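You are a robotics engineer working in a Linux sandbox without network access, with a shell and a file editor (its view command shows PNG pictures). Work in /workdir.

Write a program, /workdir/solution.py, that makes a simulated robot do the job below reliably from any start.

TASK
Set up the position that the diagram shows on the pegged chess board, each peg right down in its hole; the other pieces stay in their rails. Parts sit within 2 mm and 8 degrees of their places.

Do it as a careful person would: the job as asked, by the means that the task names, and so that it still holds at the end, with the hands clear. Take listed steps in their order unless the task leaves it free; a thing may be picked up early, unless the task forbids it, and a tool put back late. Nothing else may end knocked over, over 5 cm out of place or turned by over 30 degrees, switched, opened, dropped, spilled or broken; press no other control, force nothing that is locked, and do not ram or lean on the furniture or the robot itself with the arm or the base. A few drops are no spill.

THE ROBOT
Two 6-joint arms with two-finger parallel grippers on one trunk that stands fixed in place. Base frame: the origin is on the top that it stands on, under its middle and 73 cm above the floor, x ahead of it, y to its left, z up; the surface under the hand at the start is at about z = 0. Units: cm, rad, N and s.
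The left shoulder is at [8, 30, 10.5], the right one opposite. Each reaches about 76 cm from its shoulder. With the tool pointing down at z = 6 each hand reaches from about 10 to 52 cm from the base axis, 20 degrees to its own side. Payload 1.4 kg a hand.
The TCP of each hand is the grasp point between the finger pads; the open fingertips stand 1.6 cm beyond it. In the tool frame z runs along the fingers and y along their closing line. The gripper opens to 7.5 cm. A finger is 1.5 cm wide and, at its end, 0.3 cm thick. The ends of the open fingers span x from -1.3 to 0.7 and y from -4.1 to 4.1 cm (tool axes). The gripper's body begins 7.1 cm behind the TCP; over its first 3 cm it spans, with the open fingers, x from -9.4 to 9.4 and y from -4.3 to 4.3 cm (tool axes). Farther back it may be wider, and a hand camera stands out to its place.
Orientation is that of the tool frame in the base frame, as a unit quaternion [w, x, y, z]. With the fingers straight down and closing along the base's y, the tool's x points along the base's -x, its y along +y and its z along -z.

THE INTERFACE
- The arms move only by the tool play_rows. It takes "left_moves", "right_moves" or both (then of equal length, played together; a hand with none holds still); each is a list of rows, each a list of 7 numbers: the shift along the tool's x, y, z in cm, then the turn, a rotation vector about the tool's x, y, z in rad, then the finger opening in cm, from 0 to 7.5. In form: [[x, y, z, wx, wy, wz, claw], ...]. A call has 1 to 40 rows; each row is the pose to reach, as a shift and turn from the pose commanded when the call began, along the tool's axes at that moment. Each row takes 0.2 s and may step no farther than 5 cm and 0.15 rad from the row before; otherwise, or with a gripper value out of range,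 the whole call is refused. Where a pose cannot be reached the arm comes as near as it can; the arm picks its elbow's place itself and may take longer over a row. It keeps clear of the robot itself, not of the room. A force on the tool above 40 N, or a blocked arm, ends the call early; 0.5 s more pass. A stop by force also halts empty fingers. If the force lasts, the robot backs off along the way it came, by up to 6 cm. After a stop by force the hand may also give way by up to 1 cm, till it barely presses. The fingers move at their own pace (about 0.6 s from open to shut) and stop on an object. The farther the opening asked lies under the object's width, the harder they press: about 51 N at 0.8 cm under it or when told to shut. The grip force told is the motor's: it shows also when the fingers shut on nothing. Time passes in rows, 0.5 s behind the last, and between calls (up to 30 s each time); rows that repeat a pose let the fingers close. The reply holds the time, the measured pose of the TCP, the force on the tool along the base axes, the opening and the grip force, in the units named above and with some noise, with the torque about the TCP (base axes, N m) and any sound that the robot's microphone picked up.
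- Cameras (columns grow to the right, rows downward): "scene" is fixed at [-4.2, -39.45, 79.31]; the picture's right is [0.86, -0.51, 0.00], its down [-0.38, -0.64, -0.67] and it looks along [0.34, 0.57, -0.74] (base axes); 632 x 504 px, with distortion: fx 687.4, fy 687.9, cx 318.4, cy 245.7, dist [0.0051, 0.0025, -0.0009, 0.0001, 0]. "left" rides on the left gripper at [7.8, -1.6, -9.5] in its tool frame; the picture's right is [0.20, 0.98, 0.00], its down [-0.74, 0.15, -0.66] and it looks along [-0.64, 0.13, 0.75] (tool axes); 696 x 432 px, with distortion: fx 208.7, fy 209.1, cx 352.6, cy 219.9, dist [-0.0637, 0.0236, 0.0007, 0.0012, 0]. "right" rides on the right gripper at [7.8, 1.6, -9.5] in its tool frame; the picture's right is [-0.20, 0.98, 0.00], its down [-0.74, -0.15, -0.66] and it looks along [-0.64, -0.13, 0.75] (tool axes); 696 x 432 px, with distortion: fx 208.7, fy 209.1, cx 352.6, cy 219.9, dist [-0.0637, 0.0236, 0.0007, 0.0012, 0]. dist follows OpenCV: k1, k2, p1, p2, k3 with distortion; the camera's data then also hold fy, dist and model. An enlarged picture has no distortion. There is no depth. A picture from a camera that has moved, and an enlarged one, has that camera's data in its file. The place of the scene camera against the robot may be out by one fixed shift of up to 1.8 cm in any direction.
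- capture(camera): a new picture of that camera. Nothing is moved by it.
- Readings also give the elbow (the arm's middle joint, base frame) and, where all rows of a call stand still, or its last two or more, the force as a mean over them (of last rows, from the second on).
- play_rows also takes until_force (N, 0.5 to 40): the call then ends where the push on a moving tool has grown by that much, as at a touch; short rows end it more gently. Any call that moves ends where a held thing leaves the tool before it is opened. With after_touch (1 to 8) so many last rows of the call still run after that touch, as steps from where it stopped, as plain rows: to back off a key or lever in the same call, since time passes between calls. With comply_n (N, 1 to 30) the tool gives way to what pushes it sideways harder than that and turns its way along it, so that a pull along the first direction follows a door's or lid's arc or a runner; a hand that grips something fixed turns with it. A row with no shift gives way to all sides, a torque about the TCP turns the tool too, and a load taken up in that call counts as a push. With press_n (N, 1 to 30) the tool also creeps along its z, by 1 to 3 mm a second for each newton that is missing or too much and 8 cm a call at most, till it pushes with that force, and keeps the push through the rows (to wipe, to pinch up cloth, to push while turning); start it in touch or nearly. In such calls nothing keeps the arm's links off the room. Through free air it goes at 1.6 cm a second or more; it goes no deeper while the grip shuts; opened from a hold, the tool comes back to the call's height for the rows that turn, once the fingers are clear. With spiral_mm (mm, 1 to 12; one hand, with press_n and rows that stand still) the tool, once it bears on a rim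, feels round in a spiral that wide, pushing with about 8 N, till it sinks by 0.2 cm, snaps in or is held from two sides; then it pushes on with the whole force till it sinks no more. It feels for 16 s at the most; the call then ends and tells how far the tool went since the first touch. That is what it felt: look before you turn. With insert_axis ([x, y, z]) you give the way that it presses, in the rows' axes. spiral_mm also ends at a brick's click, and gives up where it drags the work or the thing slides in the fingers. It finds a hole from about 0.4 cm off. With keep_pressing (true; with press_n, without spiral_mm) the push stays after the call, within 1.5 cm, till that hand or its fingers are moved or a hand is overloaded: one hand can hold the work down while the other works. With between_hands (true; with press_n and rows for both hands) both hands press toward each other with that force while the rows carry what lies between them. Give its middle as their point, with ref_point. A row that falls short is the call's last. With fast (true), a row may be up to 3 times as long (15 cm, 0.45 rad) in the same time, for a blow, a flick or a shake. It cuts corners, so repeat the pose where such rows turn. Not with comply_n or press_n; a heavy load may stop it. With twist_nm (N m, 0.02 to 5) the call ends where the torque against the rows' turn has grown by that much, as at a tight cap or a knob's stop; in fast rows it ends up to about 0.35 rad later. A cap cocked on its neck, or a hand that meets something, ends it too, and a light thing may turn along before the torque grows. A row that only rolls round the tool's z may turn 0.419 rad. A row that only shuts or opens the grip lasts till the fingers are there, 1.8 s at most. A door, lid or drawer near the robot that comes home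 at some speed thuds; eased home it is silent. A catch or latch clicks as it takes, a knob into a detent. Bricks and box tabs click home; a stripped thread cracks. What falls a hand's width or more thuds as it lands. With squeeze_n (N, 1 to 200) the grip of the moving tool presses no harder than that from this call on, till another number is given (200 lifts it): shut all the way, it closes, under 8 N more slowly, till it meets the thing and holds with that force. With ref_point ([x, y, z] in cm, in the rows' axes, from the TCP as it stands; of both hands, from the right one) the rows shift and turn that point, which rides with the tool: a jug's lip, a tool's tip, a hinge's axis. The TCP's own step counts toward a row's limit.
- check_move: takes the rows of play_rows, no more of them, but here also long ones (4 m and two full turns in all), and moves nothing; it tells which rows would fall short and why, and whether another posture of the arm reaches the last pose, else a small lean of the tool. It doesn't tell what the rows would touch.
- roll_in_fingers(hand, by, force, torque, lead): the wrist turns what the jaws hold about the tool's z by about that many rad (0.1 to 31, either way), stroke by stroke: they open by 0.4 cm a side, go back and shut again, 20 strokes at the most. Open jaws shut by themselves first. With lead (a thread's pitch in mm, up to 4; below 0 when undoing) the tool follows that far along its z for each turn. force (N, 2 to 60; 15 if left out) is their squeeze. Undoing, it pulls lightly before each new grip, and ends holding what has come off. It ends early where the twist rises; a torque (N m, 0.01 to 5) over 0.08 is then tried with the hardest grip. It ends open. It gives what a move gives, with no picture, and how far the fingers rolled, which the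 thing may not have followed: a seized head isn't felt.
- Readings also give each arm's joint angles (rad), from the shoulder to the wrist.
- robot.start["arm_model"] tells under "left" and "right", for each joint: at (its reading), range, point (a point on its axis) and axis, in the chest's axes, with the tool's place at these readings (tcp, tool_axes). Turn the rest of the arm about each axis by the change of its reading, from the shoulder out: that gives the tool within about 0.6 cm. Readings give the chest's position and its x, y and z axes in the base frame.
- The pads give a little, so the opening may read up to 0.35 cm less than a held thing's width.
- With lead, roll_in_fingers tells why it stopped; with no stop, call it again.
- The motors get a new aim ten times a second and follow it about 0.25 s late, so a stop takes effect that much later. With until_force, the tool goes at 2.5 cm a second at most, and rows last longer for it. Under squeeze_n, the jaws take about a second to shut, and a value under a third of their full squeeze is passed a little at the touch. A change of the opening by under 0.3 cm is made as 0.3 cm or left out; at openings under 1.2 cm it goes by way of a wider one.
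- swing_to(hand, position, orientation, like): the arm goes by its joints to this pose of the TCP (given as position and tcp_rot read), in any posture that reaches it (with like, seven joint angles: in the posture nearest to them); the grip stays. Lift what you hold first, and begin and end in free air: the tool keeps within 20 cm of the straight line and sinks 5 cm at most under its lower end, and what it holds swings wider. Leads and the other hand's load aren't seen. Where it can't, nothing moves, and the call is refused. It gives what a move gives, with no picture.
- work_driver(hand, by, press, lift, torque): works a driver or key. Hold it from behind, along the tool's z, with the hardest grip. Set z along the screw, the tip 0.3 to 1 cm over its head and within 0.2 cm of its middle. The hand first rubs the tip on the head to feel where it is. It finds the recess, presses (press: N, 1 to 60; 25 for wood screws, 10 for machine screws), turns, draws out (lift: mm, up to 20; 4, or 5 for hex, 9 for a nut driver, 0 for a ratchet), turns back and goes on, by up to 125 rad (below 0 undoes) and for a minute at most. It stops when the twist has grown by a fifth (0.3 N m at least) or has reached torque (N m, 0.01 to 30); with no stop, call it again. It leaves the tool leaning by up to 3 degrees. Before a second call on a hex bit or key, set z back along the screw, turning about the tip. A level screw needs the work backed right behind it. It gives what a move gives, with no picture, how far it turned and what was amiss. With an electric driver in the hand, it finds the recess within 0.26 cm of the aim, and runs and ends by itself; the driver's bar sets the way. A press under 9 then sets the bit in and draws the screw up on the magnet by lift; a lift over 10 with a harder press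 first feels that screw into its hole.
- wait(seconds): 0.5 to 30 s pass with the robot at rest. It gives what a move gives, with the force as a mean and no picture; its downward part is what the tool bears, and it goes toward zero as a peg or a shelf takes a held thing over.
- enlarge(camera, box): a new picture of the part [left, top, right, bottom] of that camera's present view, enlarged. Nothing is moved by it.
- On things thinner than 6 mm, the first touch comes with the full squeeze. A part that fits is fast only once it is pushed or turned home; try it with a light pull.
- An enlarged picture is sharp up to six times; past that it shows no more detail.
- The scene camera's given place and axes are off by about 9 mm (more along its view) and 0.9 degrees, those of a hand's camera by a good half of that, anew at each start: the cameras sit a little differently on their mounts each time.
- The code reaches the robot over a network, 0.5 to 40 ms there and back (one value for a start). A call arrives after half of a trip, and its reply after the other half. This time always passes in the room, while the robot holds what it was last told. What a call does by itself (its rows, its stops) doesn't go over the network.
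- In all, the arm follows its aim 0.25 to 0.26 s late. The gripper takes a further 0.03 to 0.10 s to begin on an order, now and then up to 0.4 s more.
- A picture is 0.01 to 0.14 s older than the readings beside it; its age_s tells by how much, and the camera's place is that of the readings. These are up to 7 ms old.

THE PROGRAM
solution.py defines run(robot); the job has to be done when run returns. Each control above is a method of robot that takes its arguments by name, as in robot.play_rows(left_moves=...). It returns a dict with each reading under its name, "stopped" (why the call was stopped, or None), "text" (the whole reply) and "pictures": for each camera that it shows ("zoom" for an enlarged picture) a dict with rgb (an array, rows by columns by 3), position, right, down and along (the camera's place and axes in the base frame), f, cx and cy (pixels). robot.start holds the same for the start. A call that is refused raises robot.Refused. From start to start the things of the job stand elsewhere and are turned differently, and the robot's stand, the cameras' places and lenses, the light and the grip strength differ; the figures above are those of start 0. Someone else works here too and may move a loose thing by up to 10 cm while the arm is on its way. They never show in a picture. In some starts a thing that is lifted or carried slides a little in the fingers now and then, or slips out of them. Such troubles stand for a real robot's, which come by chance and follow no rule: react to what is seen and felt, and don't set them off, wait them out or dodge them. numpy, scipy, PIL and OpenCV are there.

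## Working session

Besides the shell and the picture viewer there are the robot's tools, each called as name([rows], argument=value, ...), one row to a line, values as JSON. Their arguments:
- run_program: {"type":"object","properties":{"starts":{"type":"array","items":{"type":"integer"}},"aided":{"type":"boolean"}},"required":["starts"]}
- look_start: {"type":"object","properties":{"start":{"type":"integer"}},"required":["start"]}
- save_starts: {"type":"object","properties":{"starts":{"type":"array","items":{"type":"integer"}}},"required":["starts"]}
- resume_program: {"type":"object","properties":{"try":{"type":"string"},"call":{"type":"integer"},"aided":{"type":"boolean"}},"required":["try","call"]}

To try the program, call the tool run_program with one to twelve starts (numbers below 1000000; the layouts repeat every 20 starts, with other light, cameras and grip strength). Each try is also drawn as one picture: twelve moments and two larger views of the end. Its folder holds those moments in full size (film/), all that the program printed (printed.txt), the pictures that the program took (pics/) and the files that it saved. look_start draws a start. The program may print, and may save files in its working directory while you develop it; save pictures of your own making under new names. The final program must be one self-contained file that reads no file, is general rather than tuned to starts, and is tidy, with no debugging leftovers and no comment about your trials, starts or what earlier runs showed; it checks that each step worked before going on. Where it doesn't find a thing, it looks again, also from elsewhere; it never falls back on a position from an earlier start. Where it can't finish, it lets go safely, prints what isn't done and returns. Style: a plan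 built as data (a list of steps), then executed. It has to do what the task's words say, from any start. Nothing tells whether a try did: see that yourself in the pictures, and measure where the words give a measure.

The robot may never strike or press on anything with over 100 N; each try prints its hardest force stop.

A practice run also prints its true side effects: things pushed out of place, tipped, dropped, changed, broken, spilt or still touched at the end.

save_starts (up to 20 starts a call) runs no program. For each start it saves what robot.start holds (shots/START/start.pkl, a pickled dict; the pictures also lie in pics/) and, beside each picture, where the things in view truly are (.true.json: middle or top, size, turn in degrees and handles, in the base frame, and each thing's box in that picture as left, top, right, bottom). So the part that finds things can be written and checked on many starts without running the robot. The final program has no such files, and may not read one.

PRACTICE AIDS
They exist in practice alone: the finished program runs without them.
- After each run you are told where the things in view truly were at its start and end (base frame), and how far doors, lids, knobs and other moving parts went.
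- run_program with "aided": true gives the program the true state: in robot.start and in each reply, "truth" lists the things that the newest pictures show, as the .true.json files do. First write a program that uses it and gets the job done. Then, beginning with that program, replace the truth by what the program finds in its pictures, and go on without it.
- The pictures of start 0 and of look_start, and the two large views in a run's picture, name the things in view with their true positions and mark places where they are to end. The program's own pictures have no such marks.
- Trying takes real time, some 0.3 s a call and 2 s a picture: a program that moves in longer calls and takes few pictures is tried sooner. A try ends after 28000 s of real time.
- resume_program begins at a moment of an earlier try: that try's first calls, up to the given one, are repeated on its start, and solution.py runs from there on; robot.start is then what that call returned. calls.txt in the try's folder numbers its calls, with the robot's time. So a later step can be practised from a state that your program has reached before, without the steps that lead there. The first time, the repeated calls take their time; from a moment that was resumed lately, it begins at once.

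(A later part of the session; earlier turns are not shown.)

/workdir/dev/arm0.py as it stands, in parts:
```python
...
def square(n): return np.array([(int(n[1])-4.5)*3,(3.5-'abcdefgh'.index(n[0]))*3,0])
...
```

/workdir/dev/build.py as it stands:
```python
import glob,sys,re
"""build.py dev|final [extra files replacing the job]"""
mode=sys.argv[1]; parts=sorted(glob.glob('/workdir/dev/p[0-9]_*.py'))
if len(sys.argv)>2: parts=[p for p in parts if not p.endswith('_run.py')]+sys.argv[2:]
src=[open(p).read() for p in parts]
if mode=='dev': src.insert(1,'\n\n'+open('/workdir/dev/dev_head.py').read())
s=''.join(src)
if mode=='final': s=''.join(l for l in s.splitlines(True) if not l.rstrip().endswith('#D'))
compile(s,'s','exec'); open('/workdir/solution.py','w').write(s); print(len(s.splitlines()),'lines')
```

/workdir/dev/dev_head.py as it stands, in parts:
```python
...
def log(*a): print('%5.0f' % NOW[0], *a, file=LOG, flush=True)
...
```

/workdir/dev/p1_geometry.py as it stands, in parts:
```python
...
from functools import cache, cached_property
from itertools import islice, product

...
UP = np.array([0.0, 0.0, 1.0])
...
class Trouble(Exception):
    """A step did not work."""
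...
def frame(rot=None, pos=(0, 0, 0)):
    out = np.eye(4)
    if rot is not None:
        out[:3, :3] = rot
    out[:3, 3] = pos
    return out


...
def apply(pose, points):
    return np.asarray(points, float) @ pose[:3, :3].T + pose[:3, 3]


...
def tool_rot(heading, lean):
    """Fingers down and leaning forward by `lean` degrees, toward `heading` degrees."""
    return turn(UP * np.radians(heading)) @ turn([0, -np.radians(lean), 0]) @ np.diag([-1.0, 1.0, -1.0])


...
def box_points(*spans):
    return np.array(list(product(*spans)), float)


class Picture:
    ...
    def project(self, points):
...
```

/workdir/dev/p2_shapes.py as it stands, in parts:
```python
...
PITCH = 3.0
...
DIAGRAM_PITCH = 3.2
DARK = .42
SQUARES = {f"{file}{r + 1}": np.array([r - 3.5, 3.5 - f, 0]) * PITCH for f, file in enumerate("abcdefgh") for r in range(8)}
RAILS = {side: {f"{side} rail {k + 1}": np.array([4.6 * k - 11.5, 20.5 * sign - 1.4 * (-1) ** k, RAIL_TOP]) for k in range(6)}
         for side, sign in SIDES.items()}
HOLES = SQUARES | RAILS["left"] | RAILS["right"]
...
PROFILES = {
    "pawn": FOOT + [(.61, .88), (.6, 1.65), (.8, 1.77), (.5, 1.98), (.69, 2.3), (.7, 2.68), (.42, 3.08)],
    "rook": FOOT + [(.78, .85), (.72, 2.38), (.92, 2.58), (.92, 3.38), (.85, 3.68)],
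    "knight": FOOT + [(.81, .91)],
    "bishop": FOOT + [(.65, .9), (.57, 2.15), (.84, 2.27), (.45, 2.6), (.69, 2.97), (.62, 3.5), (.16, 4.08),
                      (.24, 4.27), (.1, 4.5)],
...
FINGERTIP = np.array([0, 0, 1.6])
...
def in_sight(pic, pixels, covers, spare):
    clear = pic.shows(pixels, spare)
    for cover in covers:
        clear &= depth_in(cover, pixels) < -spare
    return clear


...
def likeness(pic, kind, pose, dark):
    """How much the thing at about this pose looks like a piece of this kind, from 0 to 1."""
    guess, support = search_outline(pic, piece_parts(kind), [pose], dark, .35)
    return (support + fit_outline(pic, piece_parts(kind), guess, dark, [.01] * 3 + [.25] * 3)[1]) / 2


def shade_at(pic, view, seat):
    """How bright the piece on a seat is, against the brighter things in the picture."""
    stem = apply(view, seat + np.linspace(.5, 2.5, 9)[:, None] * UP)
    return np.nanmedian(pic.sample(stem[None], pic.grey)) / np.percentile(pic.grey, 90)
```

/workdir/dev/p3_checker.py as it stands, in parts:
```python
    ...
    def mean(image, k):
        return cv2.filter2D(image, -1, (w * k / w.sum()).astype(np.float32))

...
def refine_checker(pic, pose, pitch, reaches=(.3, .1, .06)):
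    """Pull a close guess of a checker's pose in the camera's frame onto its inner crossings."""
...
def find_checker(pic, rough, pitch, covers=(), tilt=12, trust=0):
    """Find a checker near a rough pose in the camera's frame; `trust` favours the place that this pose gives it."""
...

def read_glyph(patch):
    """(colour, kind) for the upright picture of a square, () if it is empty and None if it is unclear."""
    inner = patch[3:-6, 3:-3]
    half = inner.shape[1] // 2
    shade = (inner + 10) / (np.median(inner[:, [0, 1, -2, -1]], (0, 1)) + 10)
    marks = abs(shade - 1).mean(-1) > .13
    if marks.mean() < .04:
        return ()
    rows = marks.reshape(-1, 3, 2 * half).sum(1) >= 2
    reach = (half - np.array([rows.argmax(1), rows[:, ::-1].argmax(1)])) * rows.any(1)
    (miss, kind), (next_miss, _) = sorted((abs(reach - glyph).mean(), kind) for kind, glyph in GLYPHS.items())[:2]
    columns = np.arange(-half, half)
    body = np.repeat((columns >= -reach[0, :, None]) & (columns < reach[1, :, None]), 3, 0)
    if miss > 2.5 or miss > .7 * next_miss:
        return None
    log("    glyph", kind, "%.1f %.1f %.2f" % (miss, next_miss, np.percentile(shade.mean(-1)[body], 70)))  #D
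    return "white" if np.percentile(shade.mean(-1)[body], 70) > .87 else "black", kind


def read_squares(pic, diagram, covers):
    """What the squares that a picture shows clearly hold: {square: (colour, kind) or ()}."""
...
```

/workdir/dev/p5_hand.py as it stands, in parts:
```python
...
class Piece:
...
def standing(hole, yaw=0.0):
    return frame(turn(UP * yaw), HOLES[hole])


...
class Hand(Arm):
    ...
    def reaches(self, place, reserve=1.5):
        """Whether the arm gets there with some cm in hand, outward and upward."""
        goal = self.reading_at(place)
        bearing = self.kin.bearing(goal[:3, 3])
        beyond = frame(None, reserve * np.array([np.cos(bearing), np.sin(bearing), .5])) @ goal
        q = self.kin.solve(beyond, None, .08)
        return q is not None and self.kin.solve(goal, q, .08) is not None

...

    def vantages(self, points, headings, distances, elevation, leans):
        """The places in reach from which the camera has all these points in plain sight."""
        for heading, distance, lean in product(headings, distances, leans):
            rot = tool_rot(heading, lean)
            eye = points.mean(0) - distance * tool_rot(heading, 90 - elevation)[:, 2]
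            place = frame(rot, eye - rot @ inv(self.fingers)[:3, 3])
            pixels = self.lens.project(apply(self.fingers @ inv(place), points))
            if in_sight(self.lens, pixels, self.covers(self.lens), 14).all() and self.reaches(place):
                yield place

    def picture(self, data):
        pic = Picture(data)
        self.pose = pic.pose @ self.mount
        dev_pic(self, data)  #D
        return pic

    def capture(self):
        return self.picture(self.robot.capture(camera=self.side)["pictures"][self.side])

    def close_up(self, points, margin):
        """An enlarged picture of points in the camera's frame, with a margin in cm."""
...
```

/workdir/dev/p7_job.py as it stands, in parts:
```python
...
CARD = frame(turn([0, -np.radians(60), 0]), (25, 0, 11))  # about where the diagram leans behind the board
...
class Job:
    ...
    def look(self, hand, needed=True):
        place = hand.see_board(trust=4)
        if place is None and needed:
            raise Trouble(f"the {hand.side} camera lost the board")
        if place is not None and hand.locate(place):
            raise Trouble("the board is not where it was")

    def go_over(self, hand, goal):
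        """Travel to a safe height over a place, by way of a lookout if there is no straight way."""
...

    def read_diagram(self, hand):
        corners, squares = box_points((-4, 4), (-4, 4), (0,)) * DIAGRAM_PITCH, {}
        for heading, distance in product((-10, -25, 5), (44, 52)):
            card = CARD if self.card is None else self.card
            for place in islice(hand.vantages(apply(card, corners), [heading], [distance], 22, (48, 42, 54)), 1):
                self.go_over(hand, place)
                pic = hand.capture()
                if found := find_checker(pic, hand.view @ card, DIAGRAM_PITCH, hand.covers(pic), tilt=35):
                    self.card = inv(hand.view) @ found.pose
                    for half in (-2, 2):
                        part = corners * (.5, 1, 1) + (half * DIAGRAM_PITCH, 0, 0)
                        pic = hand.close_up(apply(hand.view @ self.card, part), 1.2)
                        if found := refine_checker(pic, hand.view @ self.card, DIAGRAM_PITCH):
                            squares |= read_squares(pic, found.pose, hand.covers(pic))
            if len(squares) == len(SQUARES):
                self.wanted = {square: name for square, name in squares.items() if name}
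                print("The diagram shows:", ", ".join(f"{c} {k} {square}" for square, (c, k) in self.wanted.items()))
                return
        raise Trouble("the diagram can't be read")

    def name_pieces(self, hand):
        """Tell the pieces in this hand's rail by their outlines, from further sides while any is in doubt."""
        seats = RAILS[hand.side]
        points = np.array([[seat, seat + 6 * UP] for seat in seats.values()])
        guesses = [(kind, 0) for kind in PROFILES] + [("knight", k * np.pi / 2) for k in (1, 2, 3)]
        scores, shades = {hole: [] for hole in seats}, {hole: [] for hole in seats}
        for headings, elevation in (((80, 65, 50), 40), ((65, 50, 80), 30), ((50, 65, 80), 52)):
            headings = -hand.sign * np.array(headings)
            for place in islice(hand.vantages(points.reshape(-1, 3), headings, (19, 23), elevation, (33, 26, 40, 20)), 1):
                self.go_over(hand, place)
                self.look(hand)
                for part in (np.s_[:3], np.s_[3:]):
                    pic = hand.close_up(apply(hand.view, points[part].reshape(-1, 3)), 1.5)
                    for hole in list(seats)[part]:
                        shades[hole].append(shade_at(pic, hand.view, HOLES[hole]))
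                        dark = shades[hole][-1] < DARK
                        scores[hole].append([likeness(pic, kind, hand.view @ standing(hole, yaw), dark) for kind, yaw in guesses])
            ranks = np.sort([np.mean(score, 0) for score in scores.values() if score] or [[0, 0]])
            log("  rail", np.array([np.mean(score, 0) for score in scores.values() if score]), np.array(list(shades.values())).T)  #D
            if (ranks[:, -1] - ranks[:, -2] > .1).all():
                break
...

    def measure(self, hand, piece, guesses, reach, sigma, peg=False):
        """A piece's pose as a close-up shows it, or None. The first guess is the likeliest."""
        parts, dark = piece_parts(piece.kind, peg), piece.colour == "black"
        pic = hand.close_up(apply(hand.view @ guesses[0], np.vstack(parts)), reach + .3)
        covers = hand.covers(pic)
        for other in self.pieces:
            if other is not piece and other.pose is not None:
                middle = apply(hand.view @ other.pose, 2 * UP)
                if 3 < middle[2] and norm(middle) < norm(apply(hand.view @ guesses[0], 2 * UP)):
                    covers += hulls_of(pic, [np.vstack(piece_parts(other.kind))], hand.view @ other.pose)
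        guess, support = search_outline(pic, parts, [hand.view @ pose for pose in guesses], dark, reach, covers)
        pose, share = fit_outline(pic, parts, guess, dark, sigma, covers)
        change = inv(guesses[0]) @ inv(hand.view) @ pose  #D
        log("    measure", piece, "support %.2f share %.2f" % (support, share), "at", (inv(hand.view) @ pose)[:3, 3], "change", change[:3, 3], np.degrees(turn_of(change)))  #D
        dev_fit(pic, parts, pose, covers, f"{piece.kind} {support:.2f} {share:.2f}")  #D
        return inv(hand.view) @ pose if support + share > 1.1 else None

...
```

View /workdir/tmp/m.png

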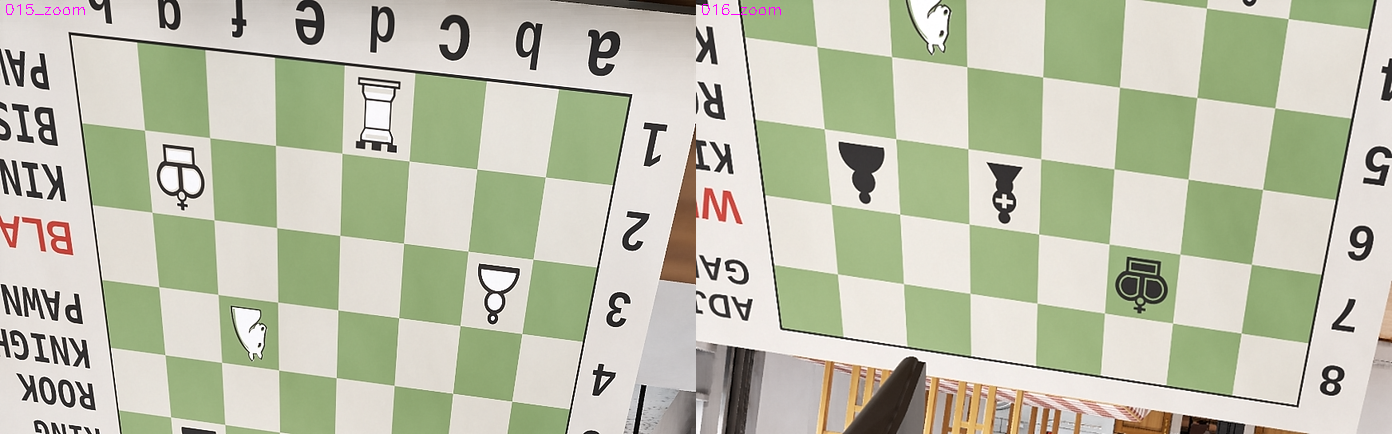

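```bash
cd /workdir/dev && python - <<'E'
s=open('p5_hand.py').read()
i=s.index('    def vantages('); j=s.index('    def picture(')
s=s[:i]+'''    def vantage(self, points, headings, distances, elevations, leans):
        """The place in reach from which the camera has most of these points in plain sight; of equals the first."""
        covers, ranked = self.covers(self.lens), []
        for heading, elevation, distance, lean in product(headings, elevations, distances, leans):
            rot = tool_rot(heading, lean)
            eye = points.mean(0) - distance * tool_rot(heading, 90 - elevation)[:, 2]
            place = frame(rot, eye - rot @ inv(self.fingers)[:3, 3])
            pixels = self.lens.project(apply(self.fingers @ inv(place), points))
            ranked.append((in_sight(self.lens, pixels, covers, 18).sum(), place))
        for _, place in sorted(ranked, key=lambda entry: -entry[0]):
            if apply(place, FINGERTIP)[2] > 7 and self.reaches(place):
                return place
        raise Trouble(f"the {self.side} hand reaches no place to look from")

'''+s[j:]
open('p5_hand.py','w').write(s)
s=open('p7_job.py').read()
i=s.index('    def read_diagram('); j=s.index('    def measure(')
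s=s[:i]+'''    def read_diagram(self, hand):
        """Read the card in close-ups, from further sides while any square is unclear."""
        squares = {}
        for heading in (10, 22, 0, 30, -10):
            card = CARD if self.card is None else self.card
            unread = diagram_points(set(SQUARES) - set(squares))
            self.go_over(hand, hand.vantage(apply(card, unread), -hand.sign * (heading + np.array([0, 8, -8])),
                                            (44, 50, 38), (18, 12, 24), (52, 56, 60, 48, 44)))
            pic = hand.capture()
            found = find_checker(pic, hand.view @ card, DIAGRAM_PITCH, hand.covers(pic), tilt=35)
            self.card = inv(hand.view) @ found.pose if found else self.card
            for ranks in ("1234", "5678") if found else ():
                half = {square for square in SQUARES if square[1] in ranks}
                if half - set(squares):
                    pic = hand.close_up(apply(hand.view @ self.card, diagram_points(half)), 1.2)
                    if close := refine_checker(pic, hand.view @ self.card, DIAGRAM_PITCH):
                        squares |= read_squares(pic, close.pose, hand.covers(pic))
            if len(squares) == len(SQUARES):
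                self.wanted = {square: name for square, name in sorted(squares.items()) if name}
                print("The diagram shows:", ", ".join(f"{c} {k} {square}" for square, (c, k) in self.wanted.items()))
                return
        raise Trouble("the diagram can't be read")

    def name_pieces(self, hand):
        """Tell the pieces in this hand's rail by their outlines, from further sides while any is in doubt."""
        seats = RAILS[hand.side]
        points = np.array([[seat, seat + 6 * UP] for seat in seats.values()])
        guesses = [(kind, 0) for kind in PROFILES] + [("knight", k * np.pi / 2) for k in (1, 2, 3)]
        scores, shades = {hole: [] for hole in seats}, {hole: [] for hole in seats}
        for headings, elevations in (((80, 65, 50), (40, 45)), ((65, 50, 80), (30, 35)), ((50, 65, 80), (52, 47))):
            self.go_over(hand, hand.vantage(points.reshape(-1, 3), -hand.sign * np.array(headings), (19, 23, 27),
                                            elevations, (33, 26, 40, 20)))
            self.look(hand)
            for part in (np.s_[:3], np.s_[3:]):
                pic = hand.close_up(apply(hand.view, points[part].reshape(-1, 3)), 1.5)
                for hole in list(seats)[part]:
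                    shades[hole].append(shade_at(pic, hand.view, HOLES[hole]))
                    dark = shades[hole][-1] < DARK
                    scores[hole].append([likeness(pic, kind, hand.view @ standing(hole, yaw), dark) for kind, yaw in guesses])
            ranks = np.sort([np.mean(score, 0) for score in scores.values()])
            log("  rail", np.array([np.mean(score, 0) for score in scores.values()]), np.array(list(shades.values())).T)  #D
            if (ranks[:, -1] - ranks[:, -2] > .1).all():
                break
        self.pieces = [piece for piece in self.pieces if piece.hole not in seats]
        for hole, score in scores.items():
            kind, yaw = guesses[np.mean(score, 0).argmax()]
            if np.mean(score, 0).max() > .45:
                self.pieces.append(Piece("black" if np.mean(shades[hole]) < DARK else "white", kind, standing(hole, yaw), hole))
        log("  pieces", [str(p) for p in self.pieces])  #D

'''+s[j:]
open('p7_job.py','w').write(s)
s=open('p3_checker.py').read()
s=s.replace('''def read_glyph(patch):''','''def diagram_points(squares):
    """The corners of these squares in the diagram's frame."""
    return np.vstack([SQUARES[name] / PITCH + box_points((-.5, .5), (-.5, .5), (0,)) for name in squares]) * DIAGRAM_PITCH


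def read_glyph(patch):''')
open('p3_checker.py','w').write(s)
s=open('p1_geometry.py').read()
s=s.replace("from itertools import islice, product","from itertools import product")
open('p1_geometry.py','w').write(s)
E
python build.py dev && (python mock.py 4 > /workdir/tmp/m0.txt 2>&1 & python mock.py 8 > /workdir/tmp/m12.txt 2>&1; wait); cat /workdir/tmp/m0.txt /workdir/tmp/m12.txt; grep -h "plan\|TROUBLE" /workdir/tmp/mock4/log.txt /workdir/tmp/mock8/log.txt
```

```text
1300 lines
The diagram shows: white pawn b3, black king c7, white rook d1, black bishop e6, white knight f4, white king g2, black pawn g6
END 4 t 208 calls 233 pics 123 real 63 wrook:d1 wpawn:b3 wking:g2 wknight:f4 bbishop:e6 bking:c7 bpawn:g6
The diagram shows: white pawn b3, black king c7, white rook d1, black bishop e6, white knight f4, white king g2, black pawn g6
Not done: white knight on f4
END 8 t 196 calls 217 pics 113 real 57 wrook:d1 wpawn:b3 wking:g2 bbishop:e6 bking:c7 bpawn:g6
   33 plan the black king right c7 cost 0.7 lean 22 [30. 30.]
   33 plan the black bishop right e6 cost 0.8 lean 22 [0. 0.]
   33 plan the black pawn right g6 cost 0.9 lean 22 [45. 45.]
   33 plan the white king left g2 cost 0.3 lean 22 [-45. -45.]
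   33 plan the white knight left f4 cost 2.4 lean 22 [-90. -90.]
   33 plan the white rook left d1 cost 1.4 lean 22 [-120. -120.]
   33 plan the white pawn left b3 cost 0.8 lean 22 [-15. -15.]
   34 plan the black king right c7 cost 1.4 lean 35 [30. 30.]
   34 plan the black bishop right e6 cost 1.1 lean 22 [15. 30.]
   34 plan the black pawn right g6 cost 0.8 lean 22 [45. 45.]
   34 plan the white king left g2 cost 0.4 lean 22 [-45. -45.]
   34 plan the white rook left d1 cost 1.1 lean 22 [15. 15.]
   34 plan the white pawn left b3 cost 0.7 lean 22 [-15. -15.]
```

run_program(starts=[0,12], aided=true)

```text
start 0: the program ran to its end; ended at 305 s after 219 calls; force stops 0; side effects: none; picture: runs/010_start0/film.png
truly, at the start (base frame, cm): pegged chess board middle [31.7, 10.0, 2.1], turned -90.0 degrees; pegged white rook middle [20.2, 29.1, 4.5], turned -90.0 degrees; pegged white pawn middle [29.4, 29.1, 4.2], turned -90.0 degrees; pegged white king middle [34.0, 31.9, 5.6], turned -90.0 degrees; pegged white knight middle [43.2, 31.8, 4.8], turned -90.0 degrees; pegged black bishop middle [20.2, -11.9, 4.9], turned 90.0 degrees; pegged black king middle [29.4, -11.9, 5.6], turned 90.0 degrees; pegged black pawn middle [38.6, -11.9, 4.2], turned 90.0 degrees; pegged white bishop middle [38.6, 29.1, 4.9], turned -90.0 degrees; peg rail middle [31.7, 30.5, 2.0], turned -90.0 degrees; pegged white queen middle [24.8, 31.9, 5.1], turned -90.0 degrees; pegged black queen middle [43.2, -9.1, 5.1], turned 90.0 degrees; pegged black knight middle [34.0, -9.0, 4.8], turned 90.0 degrees; peg rail middle [31.7, -10.5, 2.0], turned -90.0 degrees; chess project board middle [32.2, 10.0, 0.5], turned -90.0 degrees; pegged black rook middle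 [24.8, -9.1, 4.5], turned 90.0 degrees
truly, at the end (base frame, cm): pegged chess board middle [31.7, 10.0, 2.1], turned -90.0 degrees; pegged white rook middle [20.2, 29.1, 4.5], turned -90.0 degrees; pegged white pawn middle [29.4, 29.1, 4.2], turned -90.0 degrees; pegged white king middle [24.2, 2.5, 5.8], turned -90.0 degrees; pegged white knight middle [43.2, 31.8, 4.8], turned -90.0 degrees; pegged black bishop middle [36.2, 8.5, 5.1], turned 105.0 degrees; pegged black king middle [39.2, 14.5, 5.8], turned 104.0 degrees; pegged black pawn middle [36.2, 2.5, 4.4], turned 90.0 degrees; pegged white queen middle [24.8, 31.9, 5.1], turned -90.0 degrees; pegged white bishop middle [38.6, 29.1, 4.9], turned -90.0 degrees; peg rail middle [31.7, 30.5, 2.0], turned -90.0 degrees; pegged black knight middle [34.0, -9.0, 4.8], turned 90.0 degrees; peg rail middle [31.7, -10.5, 2.0], turned -90.0 degrees; pegged black rook middle [24.8, -9.1, 4.5], turned 90.0 degrees; pegged black queen middle [43.2, -9.1, 5.1], turned 90.0 degrees; chess project board middle [32.2, 10.0, 0.5], turned -90.0 degrees
The diagram shows: white pawn b3, black king c7, white rook d1, black bishop e6, white knight f4, white king g2, black pawn g6
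Trouble: the left camera lost the board
Trouble: the left camera lost the board
Trouble: the left camera lost the board
Trouble: the left camera lost the board
Trouble: the left camera lost the board
Trouble: the left camera lost the board
Not done: white pawn on b3
Not done: white rook on d1
Not done: white knight on f4

start 12: the program ran to its end; ended at 210 s after 155 calls; force stops 0; side effects: none; picture: runs/010_start12/film.png
truly, at the start (base frame, cm): pegged chess board middle [36.7, -10.0, 2.1], turned -90.0 degrees; pegged white rook middle [25.2, 9.1, 4.5], turned -90.0 degrees; pegged white pawn middle [34.4, 9.1, 4.2], turned -90.0 degrees; pegged white king middle [39.0, 11.9, 5.6], turned -90.0 degrees; pegged white knight middle [48.2, 11.8, 4.8], turned -90.0 degrees; pegged black bishop middle [25.2, -31.9, 4.9], turned 90.0 degrees; pegged black king middle [34.4, -31.9, 5.6], turned 90.0 degrees; pegged black pawn middle [43.6, -31.9, 4.2], turned 90.0 degrees; pegged black knight middle [39.0, -29.0, 4.8], turned 90.0 degrees; peg rail middle [36.7, -30.5, 2.0], turned -90.0 degrees; pegged black queen middle [48.2, -29.1, 5.1], turned 90.0 degrees; pegged black rook middle [29.8, -29.1, 4.5], turned 90.0 degrees; pegged white queen middle [29.8, 11.9, 5.1], turned -90.0 degrees; peg rail middle [36.7, 10.5, 2.0], turned -90.0 degrees; pegged white bishop middle [43.6, 9.1, 4.9], turned -90.0 degrees; chess project board middle [37.2, -10.0, 0.5], turned -90.0 degrees
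truly, at the end (base frame, cm): pegged chess board middle [36.7, -10.0, 2.1], turned -90.0 degrees; pegged white rook middle [25.2, 9.1, 4.5], turned -90.0 degrees; pegged white pawn middle [34.4, 9.1, 4.2], turned -90.0 degrees; pegged white king middle [39.0, 11.9, 5.6], turned -90.0 degrees; pegged white knight middle [48.2, 11.8, 4.8], turned -90.0 degrees; pegged black bishop middle [25.2, -31.9, 4.9], turned 90.0 degrees; pegged black king middle [44.2, -5.5, 5.8], turned 90.0 degrees; pegged black pawn middle [43.6, -31.9, 4.2], turned 90.0 degrees; pegged black rook middle [29.8, -29.1, 4.5], turned 90.0 degrees; pegged black knight middle [39.0, -29.0, 4.8], turned 90.0 degrees; peg rail middle [36.7, -30.5, 2.0], turned -90.0 degrees; pegged black queen middle [48.2, -29.1, 5.1], turned 90.0 degrees; pegged white queen middle [29.8, 11.9, 5.1], turned -90.0 degrees; peg rail middle [36.7, 10.5, 2.0], turned -90.0 degrees; pegged white bishop middle [43.6, 9.1, 4.9], turned -90.0 degrees; chess project board middle [37.2, -10.0, 0.5], turned -90.0 degrees
The diagram shows: white pawn b3, black king c7, white rook d1, black bishop e6, white knight f4, white king g2, black pawn g6
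Trouble: the right arm stopped short (out of reach)
Trouble: the right arm stopped short (out of reach)
Trouble: the right arm stopped short (out of reach)
Trouble: the right arm stopped short (out of reach)
Trouble: the right arm stopped short (out of reach)
Trouble: the right arm stopped short (out of reach)
Not done: white pawn on b3
Not done: white rook on d1
Not done: black bishop on e6
Not done: white knight on f4
Not done: white king on g2
Not done: black pawn on g6
```

```bash
cd /workdir/runs; head -150 010_start0/log.txt | cut -c1-190
```

```text
    0 STEP rise left
    2 STEP rise right
    5 STEP rest right
    7 STEP survey left
   10     crossings 43
   10     look left tip [-0.67  6.29 14.68] jump [  3.93 -10.45   0.78] [ 0.26  3.81 -1.21] F [ 0.6  1.3 -2.8] w 7.49
   10 STEP check_fingers left
   12   fingers left [ 0.77 -0.4   0.03] [ 0.18  0.05 -0.2 ] share 0.78 0.72
   12     look left tip [-0.87  3.19 10.44] jump [-0.79  0.06 -0.35] [ 0.16 -0.18 -0.12] F [0.7 1.3 2.9] w 7.49
   12     crossings 41
   12     look left tip [-0.99  3.17 10.51] jump [-0.12 -0.    0.08] [ 0.46 -0.14  0.17] F [0.7 1.3 2.9] w 7.49
   12 STEP read_diagram left
   16     glyph pawn 0.1 2.8 1.05
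   16     glyph rook 0.0 4.1 1.03
   16     glyph knight 0.9 3.3 1.56
   16     glyph king 0.1 3.6 1.03
   16     glyph king 0.2 3.5 0.68
   16     glyph bishop 0.1 2.7 0.52
   16     glyph pawn 0.1 2.8 0.22
   16 STEP name_pieces left
   20     crossings 29
   20     look left tip [ 0.28 24.47  9.04] jump [ 0.36  0.99 -0.35] [-2.5  -1.21  0.96] F [-2.  -3.4 -2.7] w 7.49
   20   rail [[0.51 0.82 0.51 0.52 0.4  0.42 0.51 0.52 0.66]
 [0.57 0.49 0.52 0.47 0.94 0.66 0.58 0.5  0.6 ]
 [0.89 0.53 0.55 0.53 0.48 0.45 0.62 0.51 0.68]
 [0.52 0.55 0.5  0.44 0.69 0.89 0.55 0.52 0.57]
 [0.52 0.51 0.54 0.9  0.48 0.43 0.52 0.53 0.54]
 [0.41 0.5  0.51 0.39 0.51 0.43 0.44 0.59 0.82]] [[0.49 0.7  0.67 0.88 0.86 0.92]]
   20   pieces ['the white rook', 'the white queen', 'the white pawn', 'the white king', 'the white bishop', 'the white knight']
   20 STEP rest left
   26 STEP survey right
   29     crossings 42
   29     look right tip [ -1.08 -25.46  13.89] jump [-1.12  1.54 -0.92] [-0.68  3.38 -2.87] F [-3.2 -2.8 -3.2] w 7.49
   29 STEP check_fingers right
   33   fingers right [ 0.47 -0.14 -0.79] [ 0.43 -0.04 -0.15] share 0.75 0.72
   33     look right tip [-0.66 -3.52 11.59] jump [-0.54 -0.56  0.51] [0.37 0.27 0.02] F [-3.8 -6.1 -4.8] w 7.49
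   33     crossings 37
   33     look right tip [ 0.82 -3.42 11.46] jump [ 1.51  0.11 -0.11] [-0.55 -1.26 -0.35] F [-3.8 -6.1 -4.8] w 7.49
   33 STEP name_pieces right
   37     crossings 34
   37     look right tip [  0.17 -23.76  10.23] jump [-1.21 -0.1   0.25] [0.28 2.6  0.28] F [2.5 1.6 1.4] w 7.49
   37   rail [[0.52 0.46 0.47 0.88 0.35 0.34 0.48 0.45 0.5 ]
 [0.56 0.67 0.52 0.49 0.53 0.47 0.64 0.54 0.56]
 [0.53 0.55 0.5  0.44 0.56 0.65 0.65 0.5  0.58]
 [0.47 0.5  0.48 0.42 0.35 0.33 0.71 0.49 0.48]
 [0.92 0.47 0.46 0.45 0.39 0.43 0.43 0.45 0.48]
 [0.54 0.47 0.43 0.46 0.88 0.6  0.44 0.4  0.4 ]] [[0.09 0.1  0.16 0.11 0.12 0.24]]
   41     crossings 26
   41     look right tip [ -3.68 -32.01  11.27] jump [-0.35 -0.03 -0.19] [ 0.76  0.17 -0.21] F [2.7 1.1 2.8] w 7.49
   41   rail [[0.52 0.47 0.45 0.82 0.38 0.38 0.54 0.44 0.52]
 [0.55 0.69 0.51 0.48 0.5  0.46 0.64 0.53 0.51]
 [0.53 0.53 0.48 0.47 0.59 0.63 0.63 0.48 0.56]
 [0.48 0.51 0.47 0.41 0.38 0.35 0.75 0.5  0.45]
 [0.85 0.46 0.43 0.45 0.4  0.41 0.44 0.47 0.45]
 [0.52 0.44 0.39 0.46 0.88 0.6  0.41 0.4  0.34]] [[0.09 0.1  0.16 0.11 0.12 0.24]
 [0.13 0.13 0.2  0.11 0.14 0.32]]
   44     crossings 33
   44     look right tip [ -3.94 -27.55  14.94] jump [ 0.02  0.17 -0.05] [-1.12 -1.4  -0.07] F [-3.  -2.5 -3.5] w 7.49
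   44   rail [[0.54 0.51 0.47 0.86 0.39 0.39 0.57 0.46 0.56]
 [0.57 0.69 0.51 0.54 0.5  0.48 0.65 0.55 0.55]
 [0.56 0.57 0.51 0.49 0.63 0.7  0.63 0.51 0.59]
 [0.46 0.52 0.47 0.4  0.38 0.37 0.78 0.54 0.46]
 [0.88 0.47 0.46 0.46 0.41 0.42 0.44 0.47 0.45]
 [0.53 0.45 0.44 0.47 0.88 0.63 0.43 0.43 0.38]] [[0.09 0.1  0.16 0.11 0.12 0.24]
 [0.13 0.13 0.2  0.11 0.14 0.32]
 [0.15 0.15 0.2  0.16 0.17 0.25]]
   44   pieces ['the white rook', 'the white queen', 'the white pawn', 'the white king', 'the white bishop', 'the white knight', 'the black bishop', 'the black rook', 'the black king', 'the 
   44 plan the black king right c7 cost 2.6 lean 35 [30. 45.]
   44 plan the black bishop right e6 cost 1.9 lean 28 [ 0. 15.]
   44 plan the black pawn right g6 cost 0.9 lean 22 [45. 45.]
   44 plan the white king left g2 cost 0.4 lean 22 [-30. -30.]
   44 plan the white knight left f4 cost 16.8 lean 22 [ -90. -135.]
   44 plan the white rook left d1 cost 1.1 lean 22 [15. 15.]
   44 plan the white pawn left b3 cost 0.7 lean 22 [-15. -15.]
   44 STEP pick right the black king c7
   54     crossings 49
   54     look right tip [ -2.39 -21.99   8.22] jump [-0.01 -0.07  0.23] [ 1.18 -0.61  0.17] F [2.3 2.  2.5] w 3.36
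   54     measure the black king support 0.76 share 0.75 at [ -2.32 -21.84  -0.15] change [0.01 0.06 0.05] [-0.02  0.08  0.03]
   56       settle [0.9]
   60       settle [1.8, 1.9, 1.4, 0.6]
   60     crossings 33
   60     look right tip [ -2.34 -21.99   2.12] jump [-0.04 -0.09  0.09] [0.3  0.29 0.02] F [ 1.8  2.  -0.4] w 3.36
   62     crossings 28
   62     look right tip [ -2.29 -21.86   2.05] jump [ 0.03  0.15 -0.07] [-0.08 -0.02 -0.07] F [-0.2  1.2 -0.2] w 1.71
   62     measure the black king support 0.83 share 0.92 at [ -2.27 -21.81  -0.2 ] change [0.07 0.07 0.  ] [ 0.4  -0.76  0.03]
   62 STEP carry right the black king c7
   68     crossings 11
   68     look right tip [8.75 3.92 7.89] jump [ 1.45 -0.57 -0.11] [-0.47 -0.26  0.34] F [-5.  -7.  -3.1] w 1.71
   68     measure the black king support 0.84 share 0.92 at [8.69 3.96 5.64] change [-0.05  0.03 -0.  ] [ 0.34  1.39 -0.03]
   68 STEP insert right the black king c7
   70     crossings 16
   70     look right tip [7.36 4.5  3.28] jump [-0.03  0.07 -0.16] [ 0.14 -0.15 -0.17] F [4.2 5.3 1.6] w 1.71
   70     measure the black king support 0.82 share 0.88 at [7.32 4.5  1.04] change [-0.01  0.    0.01] [-0.23  0.33 -0.01]
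   70     peg miss [-0.19 -0.02 -0.11]
   72       settle [3.9, 1.8]
   72     crossings 17
   72     look right tip [7.53 4.54 3.38] jump [-0.03 -0.04  0.04] [-0.1  -0.08 -0.12] F [2.5 1.5 0. ] w 1.71
   72     measure the black king support 0.82 share 0.87 at [7.48 4.52 1.13] change [-0.02  0.01 -0.  ] [ 0.07  0.71 -0.01]
   72     peg miss [-0.03 -0.01 -0.02]
   74     lowered [-0.03  0.05  0.01] [4.8 6.1 4.5]
   76     pressed 2 [ 0.    0.06 -0.05] [-0.06 -0.26  0.05] [4.2 4.8 5.3]
   78     pressed 4 [-0.05 -0.01 -0.16] [ 0.07 -0.07 -0.1 ] [1.4 0.2 4.5]
   79     crossings 18
   79     look right tip [7.5  4.49 2.28] jump [-0.01 -0.02  0.08] [0.08 0.25 0.16] F [-0.3  0.   0.6] w 1.71
   79     measure the black king support 0.83 share 0.88 at [7.52 4.54 0.05] change [-0.    0.01  0.02] [ 0.12 -0.84 -0.01]
   79 STEP release right the black king c7
   81     crossings 17
   81     look right tip [7.51 4.5  2.26] jump [ 0.01  0.01 -0.  ] [-0.03 -0.07 -0.1 ] F [0.1 0.2 0.5] w 3.39
   81     measure the black king support 0.84 share 0.89 at [7.49 4.52 0.03] change [0.01 0.03 0.03] [ 0.17  1.15 -0.16]
   81   released the black king height 0.03
   81 STEP pick right the black bishop e6
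   87     crossings 42
   87     look right tip [-12.47 -21.23   7.79] jump [-0.84  0.58 -0.26] [-0.83 -2.08 -0.01] F [2.7 2.5 2. ] w 3.39
   87     measure the black bishop support 0.86 share 0.86 at [-11.46 -21.86  -0.18] change [0.04 0.04 0.02] [-0.11 -0.23  0.01]
   89       settle [0.6]
   91       settle [1.2]
   91     crossings 26
   91     look right tip [-11.51 -21.91   1.11] jump [ 0.06 -0.08  0.03] [ 0.17  0.   -0.16] F [0.4 0.6 1.6] w 3.39
   92     crossings 29
   92     look right tip [-11.53 -21.89   1.11] jump [-0.01  0.01  0.01] [0.05 0.01 0.17] F [-0.1  0.6  2.9] w 1.54
   92     measure the black bishop support 0.90 share 0.90 at [-11.47 -21.89  -0.18] change [0.03 0.01 0.02] [-0.07  0.33  0.03]
   92 STEP carry right the black bishop e6
   98     crossings 27
   98     look right tip [ 4.67 -1.95  7.49] jump [ 0.18 -0.1   0.11] [ 0.31  0.78 -0.25] F [-4.5 -7.3 -3.4] w 1.54
   98     measure the black bishop support 0.87 share 0.94 at [ 4.76 -1.94  6.17] change [ 0.02 -0.01 -0.03] [0.13 0.95 0.  ]
   98 STEP insert right the black bishop e6
  100     crossings 24
  100     look right tip [ 4.53 -1.68  2.95] jump [ 0.22 -0.17 -0.09] [ 0.17 -0.13  0.15] F [3.6 4.3 1.3] w 1.54
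  100     measure the black bishop support 0.87 share 0.90 at [ 4.63 -1.65  1.63] change [0.01 0.01 0.  ] [0.24 0.35 0.09]
  100     peg miss [ 0.11 -0.15  0.48]
  108       settle [6.3, 2.0, 2.0, 2.1, 1.9, 1.9, 1.9, 1.9]
  108     crossings 24
  108     look right tip [ 4.49 -1.56  2.35] jump [ 0.04  0.01 -0.02] [0.01 0.13 0.13] F [ 1.7  0.2 -1.1] w 1.54
  108     measure the black bishop support 0.86 share 0.92 at [ 4.57 -1.52  1.03] change [0.   0.01 0.  ] [ 0.08 -0.13 -0.01]
  108     peg miss [ 0.06 -0.02 -0.12]
  110     lowered [0.01 0.08 0.03] [4.1 5.9 2.1]
  112     pressed 2 [-0.01  0.06  0.  ] [0.02 0.02 0.14] [3.8 4.2 2.9]
  113     pressed 4 [-0.03 -0.   -0.03] [0.02 0.02 0.14] [4.2 3.8 5. ]
  114     crossings 26
  114     look right tip [ 4.38 -1.53  1.35] jump [-0.1   0.05  0.03] [-0.02 -0.1  -0.22] F [1.8 1.6 0.8] w 1.54
  114     measure the black bishop support 0.89 share 0.92 at [ 4.47 -1.5   0.05] change [-0.02 -0.01  0.03] [-0.18 -0.27 -0.13]
  114 STEP release right the black bishop e6
  116     crossings 26
  116     look right tip [ 4.38 -1.53  1.35] jump [-0.01  0.   -0.01] [0.01 0.02 0.  ] F [1.5 2.6 0. ] w 3.43
  116     measure the black bishop support 0.87 share 0.88 at [ 4.51 -1.5   0.01] change [ 0.01 -0.    0.01] [ 0.2   1.11 -0.32]
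  116   released the black bishop height 0.02
  116 STEP pick right the black pawn g6
  121     crossings 33
  121     look right tip [  7.25 -22.24   8.28] jump [ 0.31 -0.13  0.27] [-0.13  1.92 -0.07] F [4.5 3.  1.3] w 3.43
  121     measure the black pawn support 0.86 share 0.91 at [  6.89 -21.87  -0.16] change [0.02 0.03 0.04] [-0.07 -0.08  0.  ]
```

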